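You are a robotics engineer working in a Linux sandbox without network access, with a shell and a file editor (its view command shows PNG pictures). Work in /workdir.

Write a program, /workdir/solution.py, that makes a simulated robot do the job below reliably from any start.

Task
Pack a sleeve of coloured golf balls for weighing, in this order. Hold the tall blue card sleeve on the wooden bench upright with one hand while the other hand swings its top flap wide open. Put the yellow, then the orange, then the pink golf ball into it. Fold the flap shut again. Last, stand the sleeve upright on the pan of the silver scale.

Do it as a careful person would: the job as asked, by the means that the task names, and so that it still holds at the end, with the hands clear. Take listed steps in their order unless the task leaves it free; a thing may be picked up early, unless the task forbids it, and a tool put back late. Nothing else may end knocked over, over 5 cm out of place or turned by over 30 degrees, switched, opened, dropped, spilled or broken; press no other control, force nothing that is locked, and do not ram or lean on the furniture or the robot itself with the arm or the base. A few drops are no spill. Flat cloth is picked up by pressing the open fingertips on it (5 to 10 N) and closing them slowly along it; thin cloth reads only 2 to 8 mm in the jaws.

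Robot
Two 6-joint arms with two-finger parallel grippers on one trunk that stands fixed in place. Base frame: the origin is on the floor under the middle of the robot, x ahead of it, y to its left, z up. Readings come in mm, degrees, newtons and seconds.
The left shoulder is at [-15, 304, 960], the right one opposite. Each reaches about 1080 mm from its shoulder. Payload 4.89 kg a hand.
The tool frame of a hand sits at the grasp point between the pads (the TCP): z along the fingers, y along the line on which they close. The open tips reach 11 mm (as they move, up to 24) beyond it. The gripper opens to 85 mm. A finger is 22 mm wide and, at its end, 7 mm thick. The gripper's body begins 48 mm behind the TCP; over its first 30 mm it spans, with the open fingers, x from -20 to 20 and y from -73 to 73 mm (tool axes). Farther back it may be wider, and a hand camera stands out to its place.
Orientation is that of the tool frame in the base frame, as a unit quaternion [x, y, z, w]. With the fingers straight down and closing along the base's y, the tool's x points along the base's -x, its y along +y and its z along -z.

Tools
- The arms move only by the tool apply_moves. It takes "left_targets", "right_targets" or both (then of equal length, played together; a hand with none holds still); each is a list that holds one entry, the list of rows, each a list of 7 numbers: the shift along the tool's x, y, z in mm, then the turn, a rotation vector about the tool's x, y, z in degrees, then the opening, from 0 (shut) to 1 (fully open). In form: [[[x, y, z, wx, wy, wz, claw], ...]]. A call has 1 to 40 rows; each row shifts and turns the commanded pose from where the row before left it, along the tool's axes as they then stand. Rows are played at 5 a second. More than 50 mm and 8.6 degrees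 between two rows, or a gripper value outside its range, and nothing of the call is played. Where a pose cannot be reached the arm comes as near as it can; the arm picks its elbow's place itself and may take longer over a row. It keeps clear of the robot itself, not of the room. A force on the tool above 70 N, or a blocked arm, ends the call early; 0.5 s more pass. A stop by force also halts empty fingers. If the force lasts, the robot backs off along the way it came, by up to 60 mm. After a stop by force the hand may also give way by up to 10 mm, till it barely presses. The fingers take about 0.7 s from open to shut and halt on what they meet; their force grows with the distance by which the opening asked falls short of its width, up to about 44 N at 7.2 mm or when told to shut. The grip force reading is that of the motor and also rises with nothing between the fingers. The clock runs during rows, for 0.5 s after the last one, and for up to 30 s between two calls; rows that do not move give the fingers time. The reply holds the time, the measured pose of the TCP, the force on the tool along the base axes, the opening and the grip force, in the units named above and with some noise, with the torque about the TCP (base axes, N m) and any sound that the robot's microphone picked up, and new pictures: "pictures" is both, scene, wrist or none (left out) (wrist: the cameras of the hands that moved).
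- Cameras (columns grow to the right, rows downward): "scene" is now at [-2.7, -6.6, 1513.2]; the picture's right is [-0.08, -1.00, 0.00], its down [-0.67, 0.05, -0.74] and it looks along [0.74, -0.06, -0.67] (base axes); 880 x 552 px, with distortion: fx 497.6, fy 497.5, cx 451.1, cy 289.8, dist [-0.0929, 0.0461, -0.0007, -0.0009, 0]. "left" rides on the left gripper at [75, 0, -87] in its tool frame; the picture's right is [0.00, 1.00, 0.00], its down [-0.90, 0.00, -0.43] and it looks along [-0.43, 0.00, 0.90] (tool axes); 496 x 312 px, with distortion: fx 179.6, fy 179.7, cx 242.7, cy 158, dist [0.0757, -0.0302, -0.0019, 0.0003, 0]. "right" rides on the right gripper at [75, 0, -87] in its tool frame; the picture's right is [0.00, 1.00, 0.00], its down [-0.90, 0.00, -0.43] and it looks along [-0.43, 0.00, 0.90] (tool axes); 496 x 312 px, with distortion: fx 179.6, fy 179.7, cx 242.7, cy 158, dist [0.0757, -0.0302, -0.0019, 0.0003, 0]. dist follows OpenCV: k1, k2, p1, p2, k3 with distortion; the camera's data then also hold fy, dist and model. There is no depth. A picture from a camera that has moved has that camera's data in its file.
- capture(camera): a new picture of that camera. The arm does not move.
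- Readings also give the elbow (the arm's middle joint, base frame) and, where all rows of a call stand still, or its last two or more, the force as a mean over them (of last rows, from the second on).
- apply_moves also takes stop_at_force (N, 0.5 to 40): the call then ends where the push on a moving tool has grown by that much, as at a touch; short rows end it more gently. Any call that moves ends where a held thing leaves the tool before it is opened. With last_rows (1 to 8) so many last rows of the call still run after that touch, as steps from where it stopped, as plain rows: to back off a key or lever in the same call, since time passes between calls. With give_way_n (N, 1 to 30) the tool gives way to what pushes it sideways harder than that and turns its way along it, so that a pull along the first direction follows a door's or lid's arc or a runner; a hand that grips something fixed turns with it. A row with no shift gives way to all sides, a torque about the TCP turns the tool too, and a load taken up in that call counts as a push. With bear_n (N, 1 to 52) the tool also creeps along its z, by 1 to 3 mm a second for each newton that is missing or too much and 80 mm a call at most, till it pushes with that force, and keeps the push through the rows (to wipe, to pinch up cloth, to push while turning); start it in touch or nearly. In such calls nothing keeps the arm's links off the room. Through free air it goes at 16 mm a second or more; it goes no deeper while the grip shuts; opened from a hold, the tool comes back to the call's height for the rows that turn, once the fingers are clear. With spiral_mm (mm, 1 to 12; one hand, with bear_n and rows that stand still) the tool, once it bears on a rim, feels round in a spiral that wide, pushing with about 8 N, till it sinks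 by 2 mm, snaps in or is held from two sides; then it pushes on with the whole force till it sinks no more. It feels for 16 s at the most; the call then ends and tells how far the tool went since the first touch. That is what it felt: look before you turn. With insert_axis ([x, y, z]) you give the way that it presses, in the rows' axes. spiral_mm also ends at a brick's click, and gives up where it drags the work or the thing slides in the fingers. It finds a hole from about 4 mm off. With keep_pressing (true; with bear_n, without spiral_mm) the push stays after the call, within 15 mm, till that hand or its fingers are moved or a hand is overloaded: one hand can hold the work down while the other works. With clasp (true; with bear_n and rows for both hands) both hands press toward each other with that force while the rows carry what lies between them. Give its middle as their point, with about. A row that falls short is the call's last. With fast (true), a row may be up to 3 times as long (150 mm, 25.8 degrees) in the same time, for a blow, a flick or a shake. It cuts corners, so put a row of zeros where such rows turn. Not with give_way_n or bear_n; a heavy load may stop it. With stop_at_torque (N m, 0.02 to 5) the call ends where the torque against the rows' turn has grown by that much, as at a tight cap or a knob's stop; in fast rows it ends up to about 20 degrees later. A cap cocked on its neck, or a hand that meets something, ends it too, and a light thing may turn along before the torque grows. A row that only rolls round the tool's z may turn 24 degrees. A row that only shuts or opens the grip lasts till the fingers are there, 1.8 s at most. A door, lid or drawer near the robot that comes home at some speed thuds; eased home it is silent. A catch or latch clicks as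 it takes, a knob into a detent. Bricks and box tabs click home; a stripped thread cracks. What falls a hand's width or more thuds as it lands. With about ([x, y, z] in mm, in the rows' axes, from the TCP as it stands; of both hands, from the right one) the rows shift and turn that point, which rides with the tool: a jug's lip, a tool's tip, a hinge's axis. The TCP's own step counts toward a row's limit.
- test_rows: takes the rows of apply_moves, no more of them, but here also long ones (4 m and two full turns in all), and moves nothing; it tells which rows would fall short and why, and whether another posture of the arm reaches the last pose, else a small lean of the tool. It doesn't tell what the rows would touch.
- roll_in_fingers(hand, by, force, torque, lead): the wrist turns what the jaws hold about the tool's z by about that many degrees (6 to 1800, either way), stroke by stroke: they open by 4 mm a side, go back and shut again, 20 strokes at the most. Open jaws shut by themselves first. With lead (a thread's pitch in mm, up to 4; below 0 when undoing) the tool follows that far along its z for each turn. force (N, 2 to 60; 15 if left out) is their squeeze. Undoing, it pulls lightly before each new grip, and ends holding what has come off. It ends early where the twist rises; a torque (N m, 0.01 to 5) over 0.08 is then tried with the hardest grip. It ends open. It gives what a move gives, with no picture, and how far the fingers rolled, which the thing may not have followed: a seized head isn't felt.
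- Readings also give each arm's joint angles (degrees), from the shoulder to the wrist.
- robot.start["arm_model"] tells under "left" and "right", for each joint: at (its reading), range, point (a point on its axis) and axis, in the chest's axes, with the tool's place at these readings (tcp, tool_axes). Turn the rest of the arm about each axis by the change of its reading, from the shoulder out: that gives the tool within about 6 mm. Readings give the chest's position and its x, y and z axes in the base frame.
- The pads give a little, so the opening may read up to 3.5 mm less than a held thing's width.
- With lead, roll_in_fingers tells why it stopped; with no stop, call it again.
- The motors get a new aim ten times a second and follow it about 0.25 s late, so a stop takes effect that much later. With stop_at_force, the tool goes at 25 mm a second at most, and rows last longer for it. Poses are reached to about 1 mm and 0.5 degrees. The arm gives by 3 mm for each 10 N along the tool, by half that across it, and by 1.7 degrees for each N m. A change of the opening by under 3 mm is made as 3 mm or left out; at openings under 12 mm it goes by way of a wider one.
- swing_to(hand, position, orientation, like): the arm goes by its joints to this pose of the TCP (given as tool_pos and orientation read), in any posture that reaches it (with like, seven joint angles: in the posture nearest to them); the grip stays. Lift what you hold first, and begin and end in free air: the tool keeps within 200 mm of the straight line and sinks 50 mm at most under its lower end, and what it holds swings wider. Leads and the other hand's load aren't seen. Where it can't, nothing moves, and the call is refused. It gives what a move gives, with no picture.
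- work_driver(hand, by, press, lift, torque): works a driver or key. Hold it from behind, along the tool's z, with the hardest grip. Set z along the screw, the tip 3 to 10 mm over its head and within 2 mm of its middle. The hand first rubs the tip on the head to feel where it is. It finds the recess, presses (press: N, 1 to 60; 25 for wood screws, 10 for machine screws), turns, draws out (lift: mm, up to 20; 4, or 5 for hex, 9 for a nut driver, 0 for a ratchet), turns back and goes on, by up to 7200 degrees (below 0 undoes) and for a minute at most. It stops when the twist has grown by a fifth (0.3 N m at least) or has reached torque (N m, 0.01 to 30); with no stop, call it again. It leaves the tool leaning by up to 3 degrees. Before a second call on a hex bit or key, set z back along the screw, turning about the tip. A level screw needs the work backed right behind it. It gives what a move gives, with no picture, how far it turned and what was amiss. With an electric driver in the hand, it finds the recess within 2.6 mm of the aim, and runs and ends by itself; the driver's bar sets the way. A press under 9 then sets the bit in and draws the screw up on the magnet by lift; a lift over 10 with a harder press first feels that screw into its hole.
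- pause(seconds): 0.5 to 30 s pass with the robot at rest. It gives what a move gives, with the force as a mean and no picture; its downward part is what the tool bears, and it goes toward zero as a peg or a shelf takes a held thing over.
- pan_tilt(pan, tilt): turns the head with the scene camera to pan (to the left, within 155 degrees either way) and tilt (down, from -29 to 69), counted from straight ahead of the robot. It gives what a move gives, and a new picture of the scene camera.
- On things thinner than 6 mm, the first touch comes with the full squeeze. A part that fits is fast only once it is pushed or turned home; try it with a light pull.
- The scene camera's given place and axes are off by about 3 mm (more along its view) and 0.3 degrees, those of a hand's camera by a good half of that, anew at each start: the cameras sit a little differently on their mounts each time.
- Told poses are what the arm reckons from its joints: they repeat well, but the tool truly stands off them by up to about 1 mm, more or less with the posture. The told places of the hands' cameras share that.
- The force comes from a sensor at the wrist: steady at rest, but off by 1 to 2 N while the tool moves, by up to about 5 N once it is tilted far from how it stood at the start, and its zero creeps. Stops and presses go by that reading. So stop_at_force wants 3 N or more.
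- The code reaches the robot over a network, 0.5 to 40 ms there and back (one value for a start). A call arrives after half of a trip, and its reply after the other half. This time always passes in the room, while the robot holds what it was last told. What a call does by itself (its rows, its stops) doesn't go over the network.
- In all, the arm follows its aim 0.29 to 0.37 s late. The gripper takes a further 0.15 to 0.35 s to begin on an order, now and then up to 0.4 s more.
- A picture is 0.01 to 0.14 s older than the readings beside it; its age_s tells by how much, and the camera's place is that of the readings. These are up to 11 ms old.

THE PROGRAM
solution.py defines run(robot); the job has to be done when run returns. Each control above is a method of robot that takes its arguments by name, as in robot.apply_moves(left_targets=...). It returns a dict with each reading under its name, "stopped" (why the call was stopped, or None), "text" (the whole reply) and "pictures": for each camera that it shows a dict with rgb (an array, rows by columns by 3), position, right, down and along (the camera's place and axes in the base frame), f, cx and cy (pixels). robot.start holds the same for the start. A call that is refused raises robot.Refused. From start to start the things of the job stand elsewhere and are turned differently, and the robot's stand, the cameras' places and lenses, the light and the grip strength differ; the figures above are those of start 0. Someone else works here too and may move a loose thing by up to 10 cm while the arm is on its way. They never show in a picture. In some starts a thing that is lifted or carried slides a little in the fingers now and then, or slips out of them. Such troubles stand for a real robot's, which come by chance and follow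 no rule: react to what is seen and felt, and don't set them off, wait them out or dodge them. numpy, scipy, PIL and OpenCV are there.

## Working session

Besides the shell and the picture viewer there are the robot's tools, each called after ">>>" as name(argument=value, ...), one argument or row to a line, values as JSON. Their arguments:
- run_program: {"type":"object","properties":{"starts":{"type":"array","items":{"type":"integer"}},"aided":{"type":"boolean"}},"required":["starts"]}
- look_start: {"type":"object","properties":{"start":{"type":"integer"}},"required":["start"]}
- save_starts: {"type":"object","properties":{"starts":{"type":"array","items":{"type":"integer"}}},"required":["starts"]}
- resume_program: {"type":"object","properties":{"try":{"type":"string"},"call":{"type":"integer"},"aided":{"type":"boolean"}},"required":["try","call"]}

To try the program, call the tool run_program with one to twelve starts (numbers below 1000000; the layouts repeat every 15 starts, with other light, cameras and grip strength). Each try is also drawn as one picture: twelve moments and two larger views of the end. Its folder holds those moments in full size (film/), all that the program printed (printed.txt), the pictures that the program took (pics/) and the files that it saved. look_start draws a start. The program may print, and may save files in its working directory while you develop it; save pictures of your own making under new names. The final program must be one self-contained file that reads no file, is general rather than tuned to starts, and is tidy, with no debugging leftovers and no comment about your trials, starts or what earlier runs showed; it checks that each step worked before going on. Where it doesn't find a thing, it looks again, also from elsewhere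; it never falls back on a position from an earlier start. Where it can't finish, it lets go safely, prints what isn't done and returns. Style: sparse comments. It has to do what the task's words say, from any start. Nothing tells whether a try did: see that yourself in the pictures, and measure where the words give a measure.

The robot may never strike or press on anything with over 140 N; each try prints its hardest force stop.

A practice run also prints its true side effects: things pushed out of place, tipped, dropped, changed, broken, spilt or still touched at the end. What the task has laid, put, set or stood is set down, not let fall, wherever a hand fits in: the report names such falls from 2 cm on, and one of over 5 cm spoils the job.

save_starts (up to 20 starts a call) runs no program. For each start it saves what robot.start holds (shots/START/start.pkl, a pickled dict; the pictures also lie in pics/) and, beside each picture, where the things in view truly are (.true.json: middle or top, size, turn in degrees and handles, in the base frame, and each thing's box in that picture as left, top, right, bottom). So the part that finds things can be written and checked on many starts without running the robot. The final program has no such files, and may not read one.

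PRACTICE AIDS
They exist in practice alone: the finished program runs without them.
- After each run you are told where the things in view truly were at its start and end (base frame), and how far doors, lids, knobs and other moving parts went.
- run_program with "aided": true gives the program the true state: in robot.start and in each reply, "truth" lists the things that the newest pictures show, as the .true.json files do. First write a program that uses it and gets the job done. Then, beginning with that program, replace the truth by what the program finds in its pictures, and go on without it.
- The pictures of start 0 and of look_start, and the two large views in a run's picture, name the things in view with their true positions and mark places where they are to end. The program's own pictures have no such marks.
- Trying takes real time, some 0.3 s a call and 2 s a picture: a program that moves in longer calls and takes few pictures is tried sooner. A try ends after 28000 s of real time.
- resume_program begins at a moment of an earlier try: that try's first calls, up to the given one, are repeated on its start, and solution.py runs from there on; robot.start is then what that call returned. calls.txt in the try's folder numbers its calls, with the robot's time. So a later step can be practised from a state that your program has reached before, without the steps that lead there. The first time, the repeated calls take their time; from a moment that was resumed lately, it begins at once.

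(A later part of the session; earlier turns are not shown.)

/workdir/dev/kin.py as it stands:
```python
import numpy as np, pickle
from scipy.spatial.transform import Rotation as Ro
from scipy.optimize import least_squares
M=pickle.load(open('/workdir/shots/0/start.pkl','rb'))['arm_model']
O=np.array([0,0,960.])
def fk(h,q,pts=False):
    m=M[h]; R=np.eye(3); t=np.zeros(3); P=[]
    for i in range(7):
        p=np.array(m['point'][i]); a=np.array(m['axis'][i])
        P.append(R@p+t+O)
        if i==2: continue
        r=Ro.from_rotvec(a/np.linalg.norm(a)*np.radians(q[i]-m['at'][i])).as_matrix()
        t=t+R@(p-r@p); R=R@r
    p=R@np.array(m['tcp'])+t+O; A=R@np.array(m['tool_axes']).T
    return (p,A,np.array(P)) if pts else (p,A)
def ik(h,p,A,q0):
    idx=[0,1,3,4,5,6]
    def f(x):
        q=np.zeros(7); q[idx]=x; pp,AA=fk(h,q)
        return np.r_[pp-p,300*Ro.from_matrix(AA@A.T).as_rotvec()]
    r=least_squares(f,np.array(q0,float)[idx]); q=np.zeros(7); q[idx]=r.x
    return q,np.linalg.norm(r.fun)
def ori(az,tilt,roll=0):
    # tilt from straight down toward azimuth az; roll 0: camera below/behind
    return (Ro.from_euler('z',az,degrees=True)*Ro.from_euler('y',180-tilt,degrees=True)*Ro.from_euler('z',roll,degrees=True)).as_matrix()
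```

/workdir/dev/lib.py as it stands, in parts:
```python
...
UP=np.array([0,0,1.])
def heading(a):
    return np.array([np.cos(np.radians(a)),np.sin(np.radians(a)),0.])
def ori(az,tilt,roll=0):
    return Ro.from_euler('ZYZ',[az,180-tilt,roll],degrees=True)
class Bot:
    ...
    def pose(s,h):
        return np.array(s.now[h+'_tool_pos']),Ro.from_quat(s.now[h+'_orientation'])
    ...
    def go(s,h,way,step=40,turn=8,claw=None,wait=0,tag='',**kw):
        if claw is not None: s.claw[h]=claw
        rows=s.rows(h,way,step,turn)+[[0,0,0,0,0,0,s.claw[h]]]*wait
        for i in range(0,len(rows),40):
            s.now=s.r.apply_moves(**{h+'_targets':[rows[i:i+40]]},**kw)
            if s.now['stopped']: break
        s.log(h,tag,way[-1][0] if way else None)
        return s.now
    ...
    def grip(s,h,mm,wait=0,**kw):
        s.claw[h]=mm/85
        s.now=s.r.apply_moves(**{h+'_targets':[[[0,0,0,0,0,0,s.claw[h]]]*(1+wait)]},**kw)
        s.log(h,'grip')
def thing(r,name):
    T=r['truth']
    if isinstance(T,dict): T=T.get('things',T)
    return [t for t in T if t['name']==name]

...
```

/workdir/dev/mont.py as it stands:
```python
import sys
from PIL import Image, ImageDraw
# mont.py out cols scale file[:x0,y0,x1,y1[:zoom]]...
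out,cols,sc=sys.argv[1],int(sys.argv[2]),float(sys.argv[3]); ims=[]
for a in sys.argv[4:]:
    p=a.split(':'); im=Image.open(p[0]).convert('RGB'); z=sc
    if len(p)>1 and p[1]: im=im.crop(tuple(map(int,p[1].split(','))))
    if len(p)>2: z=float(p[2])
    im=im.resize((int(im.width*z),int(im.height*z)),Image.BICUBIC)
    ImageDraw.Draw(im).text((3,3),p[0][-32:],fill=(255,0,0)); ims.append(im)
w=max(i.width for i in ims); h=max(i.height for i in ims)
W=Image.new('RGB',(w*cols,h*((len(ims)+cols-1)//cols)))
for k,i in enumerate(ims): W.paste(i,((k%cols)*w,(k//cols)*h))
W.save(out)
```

>>> run_program(
  starts=[7],
  aided=true,
)

```text
start 7: the program ran to its end; ended at 58 s after 38 calls; force stops 0; side effects: sleeve is still touched; picture: runs/003_start7/film.png
truly, at the start (base frame, mm): ball sleeve middle [672.0, -301.0, 966.0], turned 42.0 degrees; sleeve end flap middle [675.0, -304.0, 1052.0], turned to 44.8 degrees (shut 0.0, open 150.0); golf ball middle [669.0, 128.0, 935.0], turned -100.0 degrees; golf ball middle [669.0, 230.0, 935.0], turned -110.0 degrees; golf ball middle [669.0, 333.0, 935.0], turned -79.0 degrees; kitchen scale pan top [758.0, -70.0, 918.0], turned -90.0 degrees; kitchen scale tare button middle [654.0, -125.0, 919.0], slid to -0.0 (shut 0.0, open 2.0); rubber stamp middle [820.0, -330.0, 939.0], turned -99.0 degrees
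truly, at the end (base frame, mm): ball sleeve middle [626.0, -209.0, 967.0], turned 40.0 degrees; sleeve end flap middle [656.0, -245.0, 1047.0], turned to 149.9 degrees (shut 0.0, open 150.0); golf ball middle [669.0, 128.0, 935.0], turned -100.0 degrees; golf ball middle [669.0, 230.0, 935.0], turned -110.0 degrees; golf ball middle [669.0, 333.0, 935.0], turned -79.0 degrees; kitchen scale pan top [758.0, -70.0, 918.0], turned -90.0 degrees; kitchen scale tare button middle [654.0, -125.0, 919.0], slid to -0.0 (shut 0.0, open 2.0); kitchen scale middle [740.0, -70.0, 909.0], turned -90.0 degrees; ink pad middle [845.0, -225.0, 908.0], turned -90.0 degrees; rubber stamp middle [820.0, -330.0, 939.0], turned -99.0 degrees; marker pen middle [980.0, -200.0, 909.0], turned 102.0 degrees; golf ball middle [771.0, 128.0, 935.0], turned -112.0 degrees; label printer power button middle [940.0, 1.0, 983.0], slid to -0.0 (shut 0.0, open 2.0); golf ball middle [720.0, 179.0, 935.0], turned -107.0 degrees; right test bench drawer middle [765.0, -554.0, 777.0], slid to 0.0 (shut 0.0, open 415.0); index card middle [880.0, -550.0, 900.0], turned 90.0 degrees
truly, parts that move: sleeve end flap turns from 0 (shut) to 150 (open) degrees: 44.8 at the start, 44.1 to 149.9 on the way, 149.9 at the end; kitchen scale tare button slides from 0 (shut) to 2 (open) mm: -0 at the start, -0 to -0 on the way, -0 at the end; right test bench drawer slides from 0 (shut) to 415 (open) mm: 0 at the start, 0 to 0 on the way, 0 at the end; label printer power button slides from 0 (shut) to 2 (open) mm: -0 at the start, -0 to -0 on the way, -0 at the end
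, -11.9]  []  S[626.0, -209.0, 967.0] y40.0 t0 FLAP 44.2
35.4 left 55,12 [595.6, -176.8, 1065.5] err [ 0.6 -0.1 -0.3] F [-0.4, -0.4, -1.4] T [0.05, -0.11, -0.08] w 0.0 17.6 J [36.4, 28.5, 0.0, 77.5, 135.6, 83.3, -11.7]  []  S[626.0, -209.0, 967.0] y40.0 t0 FLAP 44.2
36.4 left 47,12 [600.2, -182.3, 1065.4] err [ 0.   0.5 -0.4] F [-0.7, -0.1, -1.3] T [-0.01, -0.12, -0.04] w 0.0 17.6 J [36.6, 29.7, 0.0, 75.3, 133.8, 83.4, -11.6]  []  S[626.0, -209.0, 967.0] y40.0 t0 FLAP 44.1
37.4 left 40,17 [604.5, -188.2, 1070.6] err [-0.2 -0.  -0.2] F [-0.7, 0.3, -0.8] T [-0.03, -0.1, -0.08] w 0.0 17.9 J [36.7, 30.3, 0.0, 73.9, 133.7, 83.1, -12.0]  []  S[626.0, -209.0, 967.0] y40.0 t0 FLAP 53.7
38.6 left 30,24 [611.6, -195.7, 1078.1] err [0.5 0.1 0.3] F [-1.1, -0.1, -1.5] T [-0.01, -0.19, -0.05] w 0.0 17.5 J [36.9, 31.5, 0.0, 71.0, 132.1, 83.5, -11.3]  []  S[626.0, -209.0, 967.0] y40.0 t0 FLAP 69.8
39.9 left 18,28 [618.5, -204.9, 1082.3] err [-0.3  0.1  0.5] F [-0.1, 0.4, -1.0] T [-0.06, -0.06, -0.1] w 0.0 17.3 J [37.3, 33.2, 0.0, 67.5, 129.9, 84.0, -11.2]  []  S[626.0, -209.0, 967.0] y40.0 t0 FLAP 84.9
41.1 left 5,28 [626.8, -215.4, 1081.9] err [-0.4 -0.4  0.1] F [-1.0, 0.0, -1.4] T [-0.02, -0.17, -0.03] w 0.0 17.6 J [37.3, 35.1, 0.0, 64.4, 128.8, 83.4, -10.8]  []  S[626.0, -209.0, 967.0] y40.0 t0 FLAP 100.0
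42.3 left -5,24 [633.8, -222.5, 1076.9] err [ 0.2  0.1 -0.9] F [-0.8, 0.0, -0.8] T [0.03, -0.13, -0.05] w 0.0 17.8 J [37.5, 36.7, 0.0, 62.8, 129.1, 83.8, -10.8]  []  S[626.0, -209.0, 967.0] y40.0 t0 FLAP 116.1
43.3 left -12,18 [638.4, -228.2, 1072.1] err [ 0.3 -0.2  0.3] F [-0.5, -0.6, -1.1] T [0.05, -0.1, -0.04] w 0.0 17.2 J [37.7, 38.0, 0.0, 61.1, 128.4, 84.2, -10.8]  []  S[626.0, -209.0, 967.0] y40.0 t0 FLAP 132.5
44.3 left -16,14 [640.1, -231.6, 1068.4] err [-0.6 -0.5  0.6] F [-0.6, -0.3, -1.1] T [0.04, -0.12, -0.04] w 0.0 17.4 J [37.7, 38.7, 0.0, 60.5, 128.5, 83.5, -10.9]  []  S[626.0, -209.0, 967.0] y40.0 t0 FLAP 141.8
45.2 left -19,12 [643.3, -232.7, 1065.2] err [ 0.7  0.7 -0.6] F [-0.9, -0.1, -0.8] T [0.03, -0.14, -0.05] w 0.0 17.6 J [37.7, 39.2, 0.0, 60.1, 128.7, 83.8, -10.5]  []  S[626.0, -209.0, 967.0] y40.0 t0 FLAP 149.7
47.8 left  [598.7, -181.0, 1123.5] err [ 0.4 -0.5 -0.3] F [-0.2, -0.8, -0.8] T [0.11, -0.07, -0.04] w 0.0 17.5 J [36.5, 27.6, 0.0, 70.1, 127.0, 83.2, -12.0]  []  S[626.0, -209.0, 967.0] y40.0 t0 FLAP 149.7
 S[626.0, -209.0, 967.0] y40.0 t0 FLAP 149.8
 S[626.0, -209.0, 967.0] y40.0 t0 FLAP 149.8
 S[626.0, -209.0, 967.0] y40.0 t0 FLAP 149.9
```

```bash
cd /workdir/runs/003_start7; sed -E 's/ J \[[^]]*\]//' printed.txt | head -22 | cut -c1-260; ls pics | grep png | tr '\n' ' '; cd pics;  python3 ../../../dev/mont.py /tmp/a.png 3 3 0{20,22,26,29,31,32}_scene.png:500,140,698,300
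```

```text
1.2 left  [400.3, 199.9, 1223.6] err [ 0.3 -0.1 -0.4] F [-0.2, 0.2, 0.0] T [0.0, -0.07, 0.0] w 85.3 0.2  []  S[672.0, -301.0, 966.0] y42.0 t0 FLAP 44.8
3.6 right  [508.0, -448.8, 1111.9] err [-0.5 -0.6 -0.1] F [2.4, 0.3, 4.5] T [-0.48, 0.43, 0.16] w 85.3 0.0  []  S[672.0, -301.0, 966.0] y42.0 t0 FLAP 44.8
5.2 right  [604.6, -360.9, 982.2] err [-0.5  0.3  0.2] F [2.2, -0.8, 5.1] T [-0.44, 0.45, 0.25] w 85.3 0.0  []  S[672.0, -301.0, 966.0] y42.0 t0 FLAP 44.8
6.6 right  [659.7, -311.6, 971.8] err [-0.4  0.1 -0.2] F [2.3, -0.6, 4.7] T [-0.44, 0.43, 0.21] w 85.3 0.1  []  S[672.0, -301.0, 966.0] y42.0 t0 FLAP 44.8
8.0 right grip [659.7, -311.8, 971.7] err None F [2.3, -0.5, 4.7] T [-0.45, 0.44, 0.21] w 53.1 0.1  []  S[672.0, -301.0, 966.0] y42.0 t0 FLAP 44.8
9.7 right grip [659.7, -311.8, 971.7] err None F [2.3, -0.3, 4.9] T [-0.48, 0.45, 0.2] w 46.7 2.7  []  S[673.0, -301.0, 967.0] y42.0 t0 FLAP 44.5
11.3 right grip [659.6, -311.8, 971.8] err None F [2.3, -0.5, 5.2] T [-0.48, 0.45, 0.2] w 46.1 10.9  []  S[673.0, -301.0, 967.0] y42.0 t0 FLAP 44.5
12.5 right grip [660.7, -311.9, 971.8] err None F [2.4, -0.3, 4.5] T [-0.45, 0.43, 0.19] w 70.5 0.1  []  S[674.0, -301.0, 966.0] y42.0 t0 FLAP 44.5
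13.3 right  [666.0, -306.4, 971.9] err [-0.1 -0.  -0.1] F [2.7, -0.4, 4.2] T [-0.41, 0.41, 0.24] w 70.5 0.0  []  S[674.0, -301.0, 966.0] y42.0 t0 FLAP 44.5
14.7 right grip [666.0, -306.3, 971.9] err None F [2.6, -0.6, 4.1] T [-0.38, 0.4, 0.25] w 53.1 0.1  []  S[674.0, -301.0, 966.0] y42.0 t0 FLAP 44.5
16.9 right grip [666.0, -306.3, 972.0] err None F [2.8, -0.5, 4.3] T [-0.41, 0.43, 0.25] w 46.7 2.7  []  S[673.0, -300.0, 967.0] y42.0 t0 FLAP 44.4
18.3 right grip [666.0, -306.4, 972.1] err None F [2.7, -0.3, 4.5] T [-0.41, 0.4, 0.22] w 46.1 11.4  []  S[674.0, -300.0, 966.0] y42.0 t0 FLAP 44.3
19.5 right grip [666.0, -306.4, 972.1] err None F [2.7, -0.5, 4.1] T [-0.39, 0.4, 0.24] w 70.5 0.1  []  S[674.0, -300.0, 966.0] y42.0 t0 FLAP 44.3
20.3 right  [662.5, -309.3, 972.1] err [-0.6 -0.3  0.1] F [2.9, -0.3, 4.4] T [-0.43, 0.46, 0.25] w 70.5 0.1  []  S[674.0, -300.0, 966.0] y42.0 t0 FLAP 44.3
21.7 right grip [662.5, -309.3, 972.1] err None F [3.1, -0.4, 4.3] T [-0.41, 0.47, 0.28] w 53.1 0.0  []  S[674.0, -300.0, 966.0] y42.0 t0 FLAP 44.3
23.9 right grip [662.5, -309.3, 972.2] err None F [3.0, -0.3, 4.4] T [-0.44, 0.48, 0.26] w 46.7 3.2  []  S[674.0, -300.0, 967.0] y42.0 t0 FLAP 44.3
25.5 right grip [662.4, -309.3, 972.2] err None F [3.0, -0.5, 4.4] T [-0.4, 0.45, 0.28] w 46.1 11.5  []  S[674.0, -300.0, 966.0] y42.0 t0 FLAP 44.3
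28.3 right  [613.8, -217.9, 979.0] err [-0.  -0.2 -1. ] F [3.9, -0.4, 4.0] T [-0.39, 0.5, 0.33] w 46.1 11.2  []  S[625.0, -209.0, 973.0] y40.0 t0 FLAP 44.3
30.2 right  [614.1, -217.9, 972.2] err [ 0.3 -0.2  5.2] F [2.9, -0.6, 4.2] T [-0.35, 0.4, 0.26] w 46.1 11.0 stopped in row 7 (right hand): the force on the tool changed []  S[626.0, -209.0, 967.0] y40.0 t0 FLAP 44.2
33.0 left  [553.2, -127.5, 1173.9] err [-0.1 -0.6  0.1] F [-0.7, -0.1, -0.7] T [0.05, -0.12, -0.04] w 0.0 17.7  []  S[626.0, -209.0, 967.0] y40.0 t0 FLAP 44.2
34.2 left  [587.9, -168.5, 1068.1] err [-0.7  0.5  0.3] F [-0.8, -0.2, -0.8] T [0.04, -0.11, -0.05] w 0.0 17.2  []  S[626.0, -209.0, 967.0] y40.0 t0 FLAP 44.2
35.4 left 55,12 [595.6, -176.8, 1065.5] err [ 0.6 -0.1 -0.3] F [-0.4, -0.4, -1.4] T [0.05, -0.11, -0.08] w 0.0 17.6  []  S[626.0, -209.0, 967.0] y40.0 t0 FLAP 44.2
000_left.png 000_right.png 000_scene.png 007_scene.png 013_scene.png 018_scene.png 021_right.png 021_scene.png 023_left.png 023_scene.png 024_scene.png 025_scene.png 026_scene.png 027_scene.png 028_scene.png 029_scene.png 030_scene.png 031_scene.png 032_scene.png 033_scene.png 034_left.png 034_scene.png 036_scene.png 038_scene.png 040_scene.png Traceback (most recent call last):
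  File "/workdir/runs/003_start7/pics/../../../dev/mont.py", line 6, in <module>
    p=a.split(':'); im=Image.open(p[0]).convert('RGB'); z=sc
                       ~~~~~~~~~~^^^^^^
    fp = builtins.open(filename, "rb")
FileNotFoundError: [Errno 2] No such file or directory: '020_scene.png'
```

View /tmp/a.png

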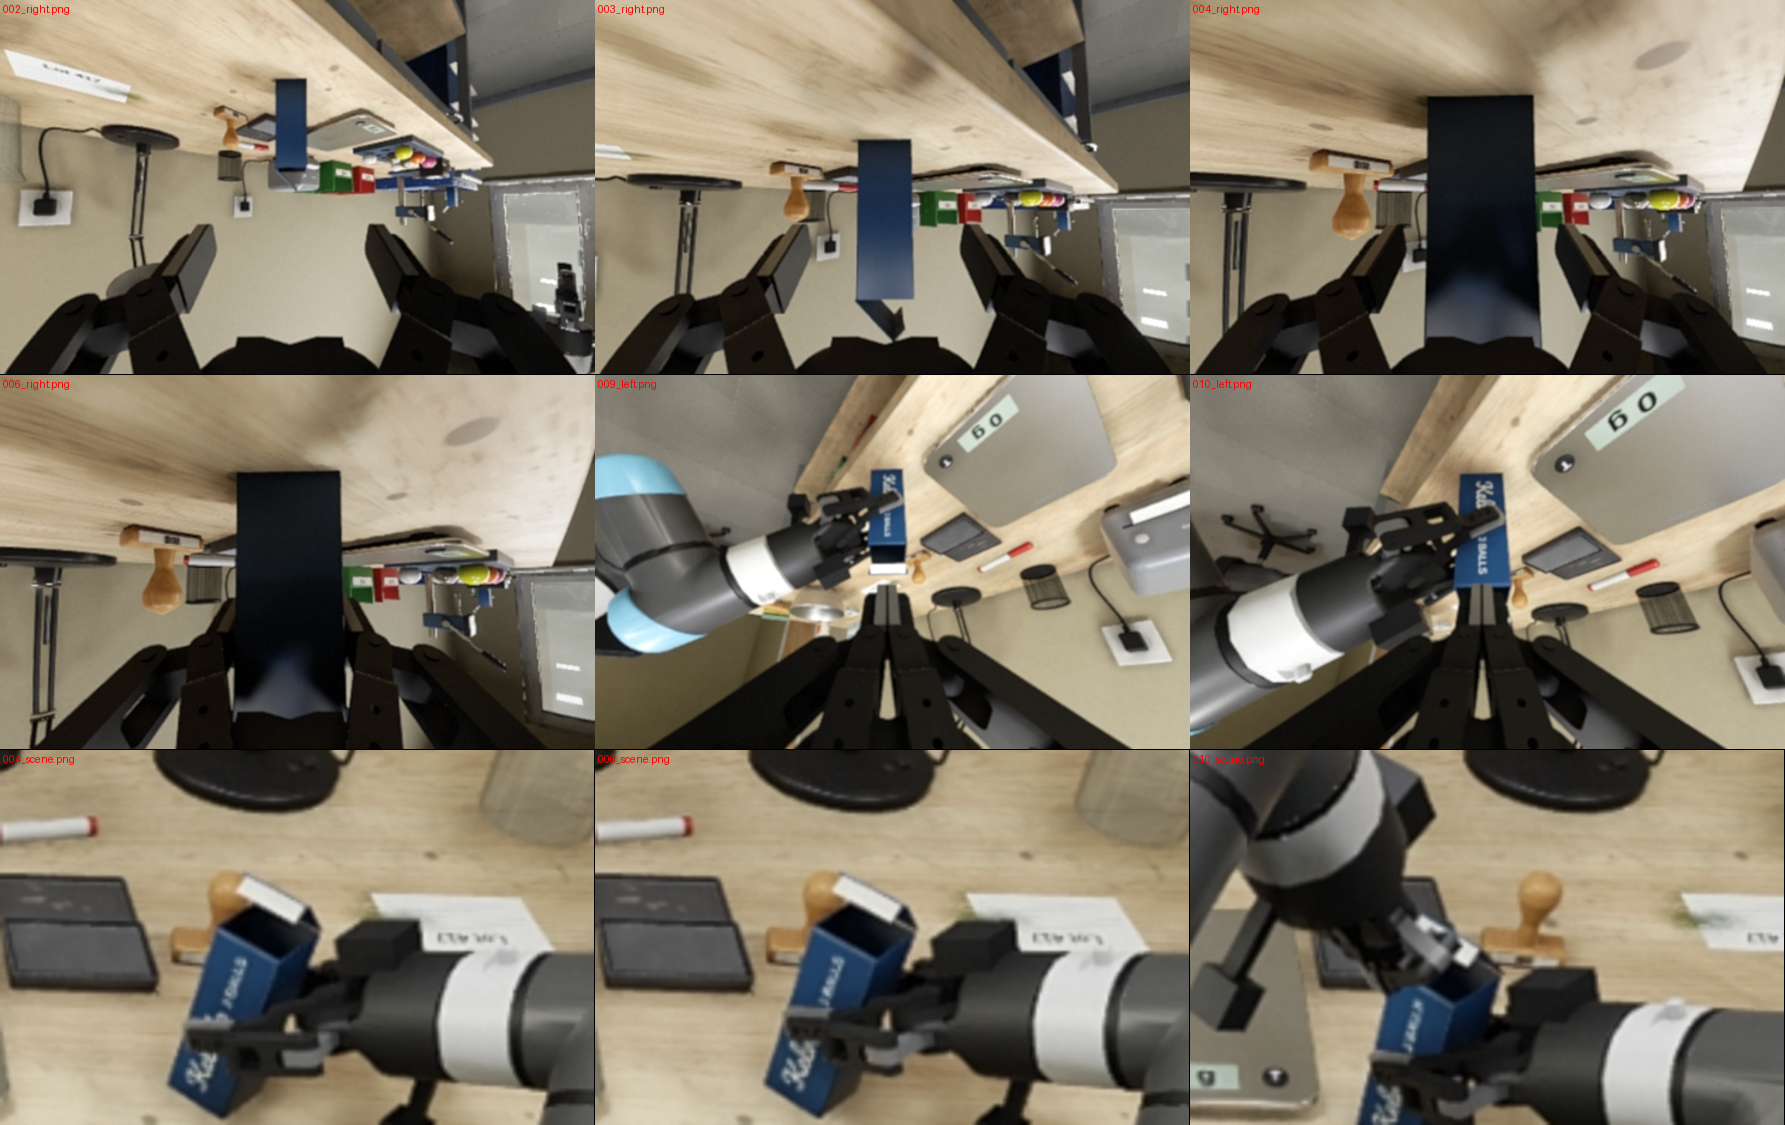

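```bash
cd /workdir; python3 -c "
import sys; sys.path.insert(0,'dev')
from kin import *
np.set_printoptions(precision=0,suppress=True,linewidth=200)
for p in ([573,-210],[673,-310]):
  for az in (-25,70,90,105):
        q,e=ik('right',np.array([*p,972]),ori(az,60,0),[-20,20,0,120,150 if az>0 else 200,40 if az>0 else 120,-az]); P=fk('right',q,True)[2]
        print('R',p,az,q,round(e,1),'w1',P[4],P[5],'w2',P[6])
  for az,t in ((-90,35),(-90,55),(-75,35),(-75,55),(-110,55)):
        q,e=ik('left',np.array([p[0]+45,p[1],1060]),ori(az,t,0),[36,30,0,70,135,83,-10]); P=fk('left',q,True)[2]
        print('L',p,az,t,q,round(e,1),'w1',P[4],P[5],'w2',P[6])
"
cat > dev/e3.py <<'E'
def run(robot):
    b=Bot(robot)
    s=thing(robot.start,'ball sleeve')[0]; c=np.array(s['centre']); psi=s['yaw']
    pan=np.array(thing(robot.start,'kitchen scale pan')[0]['top'])
    balls=sorted([np.array(t['centre']) for t in thing(robot.start,'golf ball')],key=lambda p:(round(p[0]/20),p[1]))[:3]
    g=np.array([c[0],c[1],972.])
    R=ori(psi,60)
    b.go('left',[(np.array([400,200,1224.]),None)])
    b.go('right',[(g-heading(psi)*220+UP*140,R),(g-heading(psi)*90+UP*10,R)])
    b.go('right',[(g-heading(psi)*11,R)],step=20)
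    b.grip('right',53)
    b.grip('right',42,wait=2)
    w=pan+[-135,-140,0]; w[2]=972
    phi=90
    R=ori(phi,60)
    g=g-heading(psi)*11; wt=w-heading(phi)*11
    b.go('right',[(g+UP*8,None),(wt+UP*8,R)],step=15,turn=5,wait=3)
    b.go('right',[(wt-UP*5,R)],step=2,stop_at_force=3,pictures='both')
    w=np.array(thing(b.now,'ball sleeve')[0]['centre'])
    L=ori(phi-180,45)
    f=heading(phi+90); side=heading(phi)
    hinge=w-f*23.5; hinge[2]=1033
    def tip(x,z,y=0):
        return hinge+f*x+UP*z+side*y-L.apply([0,0,24])
    b.go('left',[(tip(23,100,80),L)],claw=0,pictures='both')
    b.go('left',[(tip(62,50,0),L),(tip(62,14,-5),L)],pictures='both')
    for x,z in [(47,14),(35,18),(20,22),(5,24),(-5,24),(-12,21),(-17,18),(-20,16)]:
        b.go('left',[(tip(x,z,-5),L)],step=5,pictures='scene' if x in (35,-20) else 'none',tag=f'{x},{z}')
    b.go('left',[(tip(0,30),L),(tip(23,100,80),L)],step=20,pictures='both')
    D=ori(0,0); L=ori(phi-180,40)
    for p in balls:
        b.go('left',[(p+UP*130,D)],claw=65/85,pictures='both')
        b.go('left',[(p+UP*10,D)],step=20)
        b.grip('left',36,wait=1,pictures='wrist')
        top=w.copy(); top[2]=1033
        b.go('left',[(p+UP*150,D),(top+UP*80+side*30,L)],pictures='both')
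        b.go('left',[(top+UP*24-L.apply([0,0,10]),L)],step=15,pictures='both')
        b.grip('left',50,wait=3)
        b.go('left',[(top+UP*110+side*40,L)],pictures='both')
        print([t['centre'] for t in thing(b.now,'golf ball')])
E
cat dev/lib.py dev/e3.py > solution.py
```

```text
R [573, -210] -25 [ 25.  21.   0. 128. 198. 132.  31.] 0.0 w1 [ 376. -265. 1019.] [ 323. -150. 1019.] w2 [ 461. -158. 1043.]
R [573, -210] 70 [-16.   9.   0. 131. 147.  30. -82.] 0.0 w1 [ 371. -502. 1081.] [ 406. -380. 1081.] w2 [ 531. -326. 1043.]
R [573, -210] 90 [ -15.   13.    0.  115.  104.   33. -118.] 0.0 w1 [ 452. -518. 1134.] [ 485. -396. 1134.] w2 [ 573. -333. 1043.]
R [573, -210] 105 [ -13.   19.    0.  102.   83.   40. -137.] 0.0 w1 [ 523. -519. 1156.] [ 552. -395. 1156.] w2 [ 605. -329. 1043.]
L [573, -210] -90 35 [ 31.  36.   0.  65. 121.  61. -54.] 0.0 w1 [ 603.   86. 1224.] [ 537.  -23. 1224.] w2 [ 618. -129. 1176.]
L [573, -210] -90 55 [ 27.  36.   0.  78. 147.  43. -49.] 0.0 w1 [ 600.  140. 1145.] [ 543.   26. 1145.] w2 [ 618.  -94. 1141.]
L [573, -210] -75 35 [ 33.  34.   0.  70. 132.  67. -37.] 0.0 w1 [ 576.   79. 1212.] [ 507.  -28. 1212.] w2 [ 597. -131. 1176.]
L [573, -210] -75 55 [ 29.  34.   0.  84. 163.  54. -30.] 0.0 w1 [ 567.  127. 1128.] [ 505.   16. 1128.] w2 [ 588.  -98. 1141.]
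L [573, -210] -110 55 [ 25.  41.   0.  64. 112.  35. -81.] 0.0 w1 [ 650.  133. 1186.] [ 596.   19. 1186.] w2 [ 658. -101. 1141.]
R [673, -310] -25 [  8.  26.   0. 122. 203. 119.  18.] 0.0 w1 [ 445. -355. 1011.] [ 427. -230. 1011.] w2 [ 561. -258. 1043.]
R [673, -310] 70 [-23.  19.   0. 112. 126.  30. -97.] 0.0 w1 [ 460. -584. 1103.] [ 510. -468. 1103.] w2 [ 631. -426. 1043.]
R [673, -310] 90 [ -22.   26.    0.   95.   87.   36. -128.] 0.0 w1 [ 548. -606. 1147.] [ 595. -488. 1147.] w2 [ 673. -433. 1043.]
R [673, -310] 105 [ -19.   33.    0.   81.   69.   44. -144.] 0.0 w1 [ 618. -609. 1163.] [ 660. -489. 1163.] w2 [ 705. -429. 1043.]
L [673, -310] -90 35 [ 33.  72.   0.   0.  93.  61. -51.] 5.3 w1 [ 705.  -10. 1219.] [ 635. -116. 1219.] w2 [ 714. -225. 1174.]
L [673, -310] -90 55 [ 30.  59.   0.  37. 131.  45. -45.] 0.0 w1 [ 710.   39. 1141.] [ 647.  -71. 1141.] w2 [ 718. -194. 1141.]
L [673, -310] -75 35 [ 35.  62.   0.  21. 111.  68. -35.] 0.0 w1 [ 682.  -21. 1211.] [ 610. -126. 1211.] w2 [ 697. -231. 1176.]
L [673, -310] -75 55 [ 32.  55.   0.  47. 148.  56. -28.] 0.0 w1 [ 676.   26. 1127.] [ 608.  -82. 1127.] w2 [ 688. -198. 1141.]
L [673, -310] -110 55 [ 28.  75.   0.   0.  88.  36. -74.] 8.6 w1 [ 751.   40. 1173.] [ 691.  -72. 1173.] w2 [ 750. -196. 1139.]
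```

>>> run_program(
  starts=[7],
  aided=true,
)

```text
start 7: the program ran to its end; ended at 78 s after 39 calls; force stops 0; side effects: sleeve is still touched; picture: runs/004_start7/film.png
truly, at the start (base frame, mm): ball sleeve middle [672.0, -301.0, 966.0], turned 42.0 degrees; sleeve end flap middle [675.0, -304.0, 1052.0], turned to 44.8 degrees (shut 0.0, open 150.0); golf ball middle [669.0, 128.0, 935.0], turned -100.0 degrees; golf ball middle [669.0, 230.0, 935.0], turned -110.0 degrees; golf ball middle [669.0, 333.0, 935.0], turned -79.0 degrees; kitchen scale pan top [758.0, -70.0, 918.0], turned -90.0 degrees; kitchen scale tare button middle [654.0, -125.0, 919.0], slid to -0.0 (shut 0.0, open 2.0); rubber stamp middle [820.0, -330.0, 939.0], turned -99.0 degrees
truly, at the end (base frame, mm): ball sleeve middle [623.0, -210.0, 967.0], turned 90.0 degrees; sleeve end flap middle [671.0, -210.0, 1047.0], turned to 150.0 degrees (shut 0.0, open 150.0); golf ball middle [624.0, -211.0, 1008.0], turned -168.0 degrees; kitchen scale pan top [758.0, -70.0, 918.0], turned -90.0 degrees; kitchen scale tare button middle [654.0, -125.0, 919.0], slid to -0.0 (shut 0.0, open 2.0); kitchen scale middle [740.0, -70.0, 909.0], turned -90.0 degrees; ink pad middle [845.0, -225.0, 908.0], turned -90.0 degrees; rubber stamp middle [820.0, -330.0, 939.0], turned -99.0 degrees; marker pen middle [980.0, -200.0, 909.0], turned 102.0 degrees; golf ball middle [771.0, 128.0, 935.0], turned -112.0 degrees; label printer power button middle [940.0, 1.0, 983.0], slid to -0.0 (shut 0.0, open 2.0); right test bench drawer middle [765.0, -554.0, 777.0], slid to 0.0 (shut 0.0, open 415.0); golf ball middle [720.0, 179.0, 935.0], turned -107.0 degrees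; index card middle [880.0, -550.0, 900.0], turned 90.0 degrees
truly, parts that move: sleeve end flap turns from 0 (shut) to 150 (open) degrees: 44.8 at the start, 44.4 to 150 on the way, 150 at the end; kitchen scale tare button slides from 0 (shut) to 2 (open) mm: -0 at the start, -0 to -0 on the way, -0 at the end; right test bench drawer slides from 0 (shut) to 415 (open) mm: 0 at the start, 0 to 0 on the way, 0 at the end; label printer power button slides from 0 (shut) to 2 (open) mm: -0 at the start, -0 to -0 on the way, -0 at the end; left test bench drawer slides from 0 (shut) to 415 (open) mm: 0 at the start, 0 to 0 on the way, 0 at the end; sphere case lid turns from 0 (shut) to 110 (open) degrees: -0 at the start, -0 to -0 on the way, -0 at the end; sphere case hook turns from 0 (shut) to 60 (open) degrees: 0 at the start, 0 to 0 on the way, 0 at the end
 err None F [0.0, -0.3, 0.3] T [0.0, 0.0, 0.0] w 42.3 17.6 J [5.3, 23.2, 0.0, 91.5, 114.6, 90.4, 5.3]  []  S[623.0, -210.0, 967.0] y90.0 t1 FLAP 150.0
57.7 left  [621.7, -179.3, 1114.9] err [-1.3  0.7  1.9] F [0.5, 0.2, -2.1] T [-0.09, 0.04, -0.22] w 42.3 18.2 J [27.4, 31.6, 0.0, 66.9, 119.5, 54.9, -56.2]  []  S[623.0, -210.0, 967.0] y90.0 t1 FLAP 150.0
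59.1 left  [623.5, -203.4, 1064.9] err [0.5 0.2 0.2] F [1.2, 0.2, -1.2] T [-0.02, 0.1, -0.24] w 42.3 18.0 J [29.2, 35.4, 0.0, 68.7, 126.7, 56.0, -53.6]  []  S[623.0, -210.0, 967.0] y90.0 t1 FLAP 150.0
61.0 left grip [623.5, -203.4, 1064.9] err None F [1.2, 0.4, -0.8] T [-0.05, 0.11, -0.25] w 50.8 0.1 J [29.2, 35.4, 0.0, 68.7, 126.7, 56.0, -53.6]  []  S[623.0, -210.0, 967.0] y90.0 t1 FLAP 150.0
62.1 left  [623.5, -169.9, 1143.1] err [0.5 0.1 0.1] F [1.0, -0.1, -1.7] T [-0.08, 0.06, -0.25] w 50.8 0.0 J [26.7, 30.2, 0.0, 65.0, 116.2, 54.9, -56.2]  []  S[623.0, -210.0, 967.0] y90.0 t1 FLAP 150.0
[[669.0, 333.0, 935.0], [771.0, 128.0, 935.0], [720.0, 179.0, 935.0]]
65.4 left  [670.0, 332.4, 1066.8] err [ 1.  -0.6  1.8] F [0.0, -0.5, -0.3] T [0.1, -0.01, 0.01] w 64.7 0.0 J [-4.3, 15.7, 0.0, 83.1, 98.7, 90.1, -4.6]  []  S[623.0, -210.0, 967.0] y90.0 t1 FLAP 150.0
67.4 left  [669.2, 333.9, 944.9] err [ 0.2  0.9 -0.1] F [0.3, 0.2, -0.2] T [-0.03, 0.04, 0.01] w 64.7 0.0 J [-4.4, 20.3, 0.0, 95.7, 116.3, 90.3, -4.3]  []  S[623.0, -210.0, 967.0] y90.0 t1 FLAP 150.0
69.6 left grip [669.3, 333.7, 945.0] err None F [0.0, 0.1, 0.1] T [-0.04, -0.01, 0.02] w 42.3 17.5 J [-4.4, 20.3, 0.0, 95.7, 116.3, 90.2, -4.3]  []  S[623.0, -210.0, 967.0] y90.0 t1 FLAP 150.0
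73.6 left  [622.6, -180.0, 1114.5] err [-0.4  0.   1.5] F [1.1, 0.1, -1.4] T [-0.06, 0.09, -0.25] w 42.3 17.8 J [27.5, 31.7, 0.0, 66.9, 119.8, 55.0, -55.7]  []  S[623.0, -210.0, 967.0] y90.0 t1 FLAP 150.0
75.0 left  [623.8, -203.1, 1064.6] err [ 0.8  0.5 -0.1] F [1.0, 0.5, -1.1] T [-0.05, 0.07, -0.23] w 42.3 17.7 J [29.1, 35.5, 0.0, 68.4, 126.2, 55.6, -53.9]  []  S[623.0, -210.0, 967.0] y90.0 t1 FLAP 150.0
76.8 left grip [623.8, -203.1, 1064.7] err None F [0.7, 0.3, -0.7] T [-0.04, 0.04, -0.22] w 50.8 0.0 J [29.1, 35.5, 0.0, 68.4, 126.2, 55.6, -53.9]  []  S[623.0, -210.0, 967.0] y90.0 t1 FLAP 150.0
78.1 left  [621.8, -170.0, 1143.6] err [-1.2  0.   0.6] F [1.1, -0.8, -1.1] T [0.05, 0.08, -0.28] w 50.8 0.1 J [27.0, 30.1, 0.0, 64.8, 115.8, 55.5, -56.6]  []  S[623.0, -210.0, 967.0] y90.0 t1 FLAP 150.0
[[624.0, -211.0, 1008.0], [771.0, 128.0, 935.0], [720.0, 179.0, 935.0]]
```

```bash
cd /workdir/runs/004_start7; sed -E 's/ J \[[^]]*\]//; s/ T \[[^]]*\]//; s/err None//' printed.txt | sed -n '7,27p' | cut -c1-200; grep -o "\['[^]]*\]" printed.txt; ls pics | grep png | tr '\n' ' '; cd pics;  python3 ../../../dev/mont.py /tmp/a.png 3 1.1 007_right.png 008_left.png 018_left.png 019_left.png 022_left.png 023_left.png 025_left.png 039_left.png 039_scene.png:520,140,700,253:3 009_scene.png:520,140,700,253:3 017_scene.png:520,140,700,253:3 023_scene.png:520,140,700,253:3
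```

```text
14.7 right  [623.7, -221.1, 972.0] err [ 0.7 -0.1  5. ] F [2.1, 1.3, 6.2] w 46.1 10.1 stopped in row 7 (right hand): the force on the tool changed []  S[623.0, -210.0, 967.0] y90.0 t0 FLAP 44.5
18.0 left  [623.3, -113.4, 1149.9] err [-0.2 -0.4 -0.1] F [1.2, 0.4, -0.7] w 0.0 18.0  []  S[623.0, -210.0, 967.0] y90.0 t0 FLAP 44.5
19.4 left  [584.2, -198.2, 1064.3] err [-0.3 -0.2  0.3] F [1.3, -0.3, -0.8] w 0.0 18.0  []  S[623.0, -210.0, 967.0] y90.0 t0 FLAP 44.4
20.9 left 47,14 [599.9, -197.5, 1063.7] err [ 0.4  0.5 -0.3] F [0.8, -0.3, -0.9] w 0.0 18.2  []  S[623.0, -210.0, 967.0] y90.0 t1 FLAP 55.7
22.1 left 35,18 [611.5, -198.2, 1068.5] err [ 0.  -0.2  0.5] F [1.0, -0.4, -1.2] w 0.0 17.9  []  S[623.0, -210.0, 967.0] y90.0 t1 FLAP 74.1
23.5 left 20,22 [625.9, -197.9, 1071.7] err [-0.6  0.1 -0.3] F [0.3, 0.2, -1.5] w 0.0 17.3  []  S[623.0, -210.0, 967.0] y90.0 t1 FLAP 92.9
25.0 left 5,24 [641.7, -198.0, 1074.3] err [0.2 0.  0.3] F [1.1, -0.3, -1.3] w 0.0 17.9  []  S[623.0, -210.0, 967.0] y90.0 t1 FLAP 112.8
26.0 left -5,24 [651.8, -197.7, 1073.9] err [ 0.3  0.3 -0.1] F [0.8, 0.0, -1.2] w 0.0 17.6  []  S[623.0, -210.0, 967.0] y90.0 t1 FLAP 125.6
27.1 left -12,21 [658.7, -198.2, 1070.7] err [ 0.2 -0.2 -0.3] F [0.3, -0.4, -1.3] w 0.0 17.4  []  S[623.0, -210.0, 967.0] y90.0 t1 FLAP 140.8
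28.1 left -17,18 [662.9, -198.3, 1068.5] err [-0.6 -0.3  0.5] F [0.0, -0.1, 1.2] w 0.0 17.1  []  S[623.0, -210.0, 967.0] y90.0 t1 FLAP 150.0
28.9 left -20,16 [665.2, -198.4, 1067.4] err [-1.3 -0.4  1.4] F [-3.7, -0.4, 4.2] w 0.0 17.5  []  S[624.0, -210.0, 967.0] y90.0 t2 FLAP 150.0
31.2 left  [625.0, -112.8, 1148.8] err [ 1.5  0.2 -1.2] F [1.6, -0.4, -1.0] w 0.0 17.3  []  S[623.0, -210.0, 967.0] y90.0 t1 FLAP 150.0
34.4 left  [669.0, 128.1, 1065.4] err [0.  0.1 0.4] F [0.1, 0.1, 0.2] w 65.2 0.1  []  S[623.0, -210.0, 967.0] y90.0 t1 FLAP 150.0
36.4 left  [669.5, 128.2, 945.2] err [0.5 0.2 0.2] F [-0.3, 0.1, 0.1] w 64.7 0.0  []  S[623.0, -210.0, 967.0] y90.0 t1 FLAP 150.0
38.0 left grip [669.5, 128.0, 945.2]  F [-0.5, 0.0, 0.4] w 42.3 17.6  []  S[623.0, -210.0, 967.0] y90.0 t1 FLAP 150.0
42.0 left  [620.9, -179.6, 1112.1] err [-2.1  0.4 -0.9] F [0.6, -0.1, -2.0] w 42.3 18.2  []  S[623.0, -210.0, 967.0] y90.0 t1 FLAP 150.0
43.4 left  [623.6, -204.1, 1064.1] err [ 0.6 -0.5 -0.6] F [0.8, 0.3, -0.8] w 42.3 18.1  []  S[623.0, -210.0, 967.0] y90.0 t1 FLAP 150.0
45.2 left grip [623.5, -203.5, 1064.7]  F [1.4, 0.0, -0.9] w 50.8 0.0  []  S[623.0, -210.0, 967.0] y90.0 t1 FLAP 150.0
46.5 left  [622.7, -169.7, 1142.3] err [-0.3  0.3 -0.7] F [0.9, 0.2, -1.2] w 50.8 0.1  []  S[623.0, -210.0, 967.0] y90.0 t1 FLAP 150.0
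[[669.0, 230.0, 935.0], [669.0, 333.0, 935.0], [771.0, 128.0, 935.0], [720.0, 179.0, 935.0]]
49.7 left  [668.7, 229.6, 1065.4] err [-0.3 -0.4  0.4] F [-0.5, -0.6, -0.2] w 64.7 0.2  []  S[623.0, -210.0, 967.0] y90.0 t1 FLAP 150.0
000_left.png 000_right.png 000_scene.png 009_right.png 009_scene.png 010_left.png 010_scene.png 011_left.png 011_scene.png 013_scene.png 020_scene.png 021_left.png 021_scene.png 022_left.png 022_scene.png 024_left.png 025_left.png 025_scene.png 026_left.png 026_scene.png 028_left.png 028_scene.png 029_left.png 029_scene.png 031_left.png 032_left.png 032_scene.png 033_left.png 033_scene.png 035_left.png 035_scene.png 036_left.png 036_scene.png 038_left.png 039_left.png 039_scene.png 040_left.png 040_scene.png 042_left.png 042_scene.png Traceback (most recent call last):
  File "/workdir/runs/004_start7/pics/../../../dev/mont.py", line 6, in <module>
    p=a.split(':'); im=Image.open(p[0]).convert('RGB'); z=sc
                       ~~~~~~~~~~^^^^^^
    fp = builtins.open(filename, "rb")
FileNotFoundError: [Errno 2] No such file or directory: '007_right.png'
```

```bash
cd /workdir/runs/004_start7/pics;  python3 ../../../dev/mont.py /tmp/a.png 3 1.1 009_right.png 010_left.png 021_left.png 022_left.png 025_left.png 026_left.png 035_left.png 042_left.png 042_scene.png:520,140,700,253:3 011_scene.png:520,140,700,253:3 020_scene.png:520,140,700,253:3 026_scene.png:520,140,700,253:3
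```

```text
(no output)
```

View /tmp/a.png

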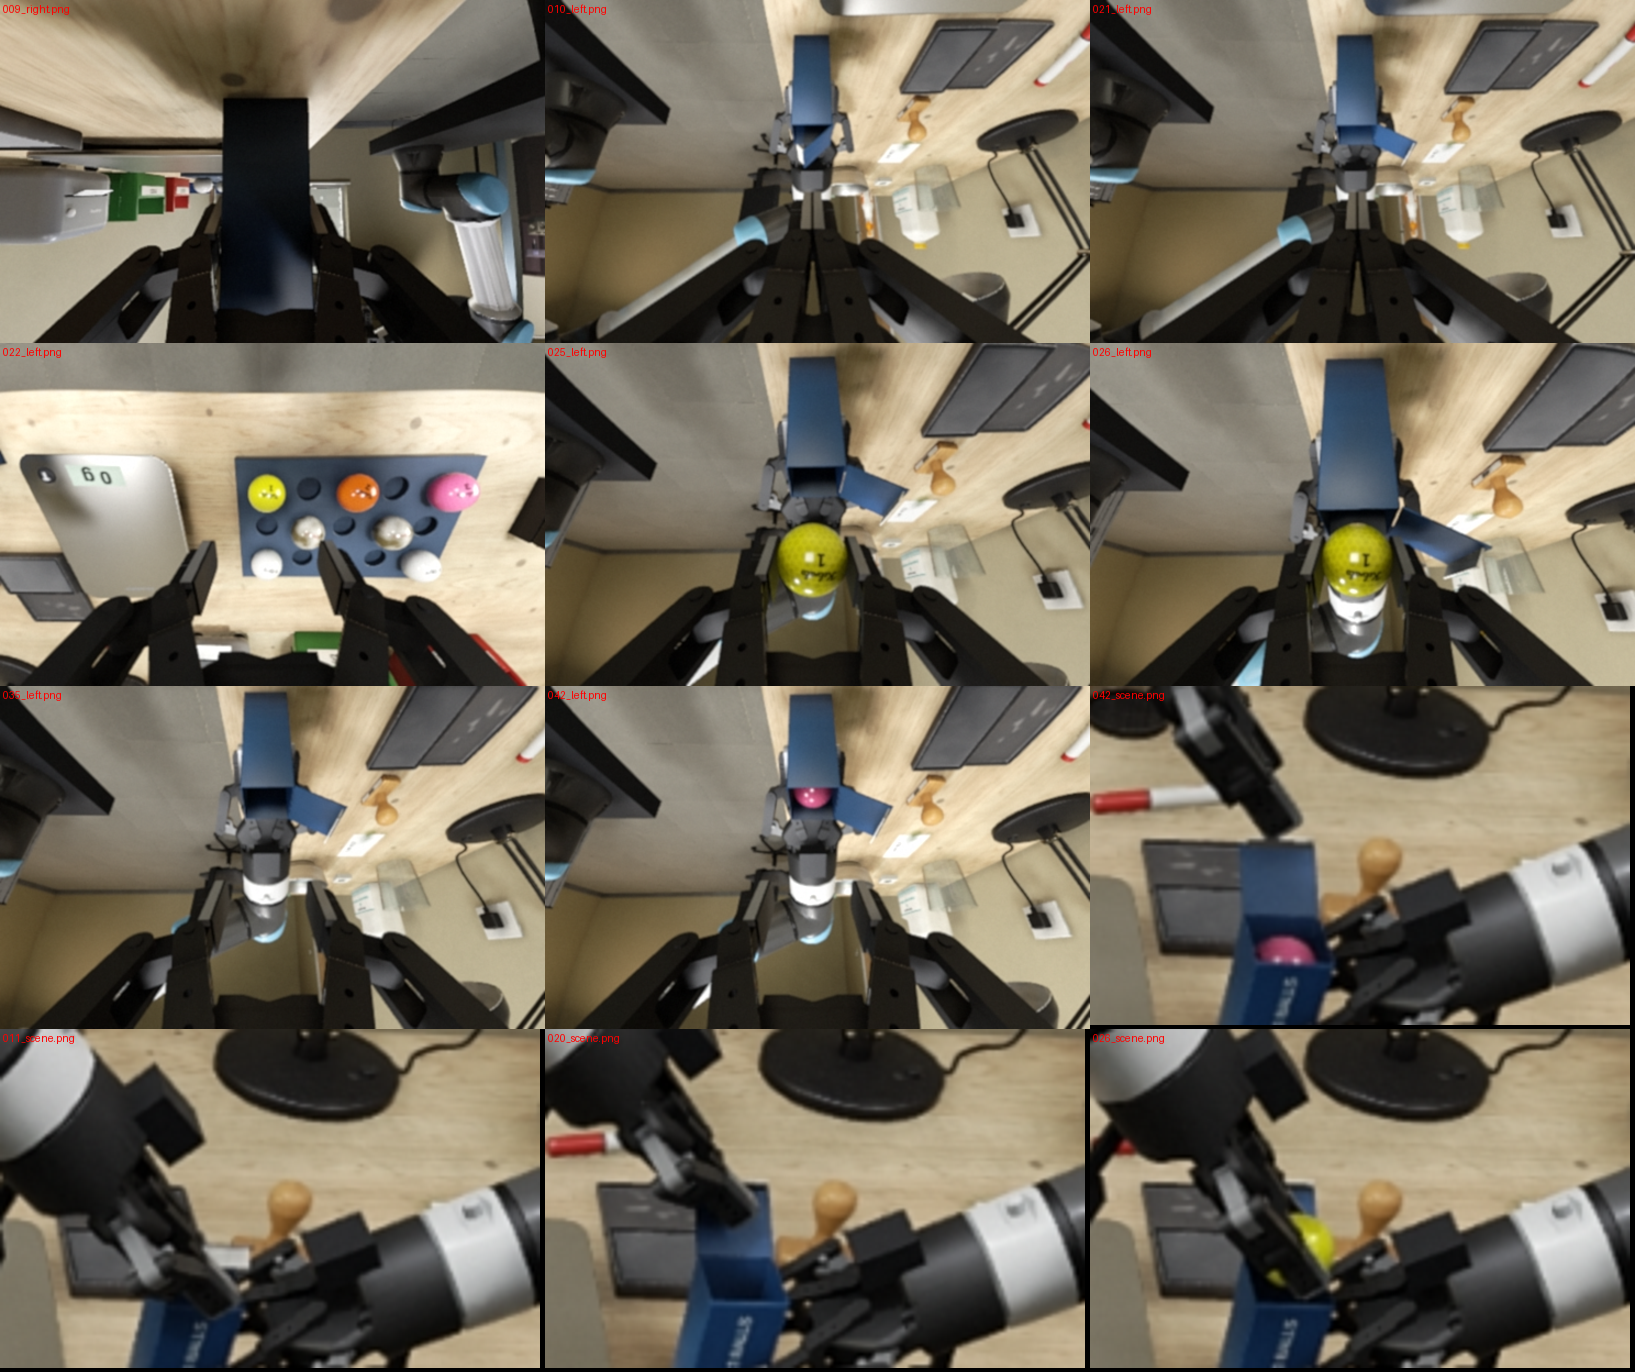

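```bash
cd /workdir; cat > dev/e4.py <<'E'
def run(robot):
    b=Bot(robot)
    b.claw['right']=42/85
    w=np.array(thing(b.now,'ball sleeve')[0]['centre']); phi=90
    pan=np.array(thing(robot.start,'kitchen scale pan')[0]['top'])
    L=ori(phi-180,55)
    f=heading(phi+90); side=heading(phi)
    hinge=w-f*23.5; hinge[2]=1033
    def tip(x,z,y=0):
        return hinge+f*x+UP*z+side*y-L.apply([0,0,24])
    b.go('left',[(tip(-62,70,40),L)],claw=0)
    b.go('left',[(tip(-62,-14,8),L)],step=20,pictures='both')
    for x,z,y in [(-42,-12,8),(-36,-4,8),(-32,4,8),(-20,18,5),(-7,28,0),(10,33,-3),(18,33,-3),(26,23,-3),(28,19,-3),(29,16,-3),(30,14,-3),(30,12,-3),(30,11,-3),(30,10,-3),(30,9,-3),(30,8,-3)]:
        b.go('left',[(tip(x,z,y),L)],step=5,wait=3,pictures='both' if z in (-4,23,8) else 'none',tag=f'{x},{z}')
    b.go('left',[(tip(30,0,-3),L)],step=1,stop_at_force=6)
    b.go('left',[(tip(23,100,80),L)],step=20,pictures='both')
    robot.pause(seconds=3)
    b.go('left',[(np.array([520,200,1200.]),ori(0,0))],pictures='both')
    p,R=b.pose('right')
    R2=ori(50,60); q=pan-heading(50)*11+UP*72
    b.go('right',[(p+UP*30,R)],step=10,wait=4)
    b.go('right',[(q+UP*12,R2)],step=20,turn=5,wait=4)
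    b.go('right',[(q-UP*6,R2)],step=2,stop_at_force=4)
    b.grip('right',75)
    b.go('right',[(q-heading(50)*100+UP*30,R2),(q-heading(50)*200+UP*130,R2)],step=20,pictures='both')
E
cat dev/lib.py dev/e4.py > solution.py; tail -1 runs/004_start7/calls.txt
```

```text
39 78.1 s apply_moves
```

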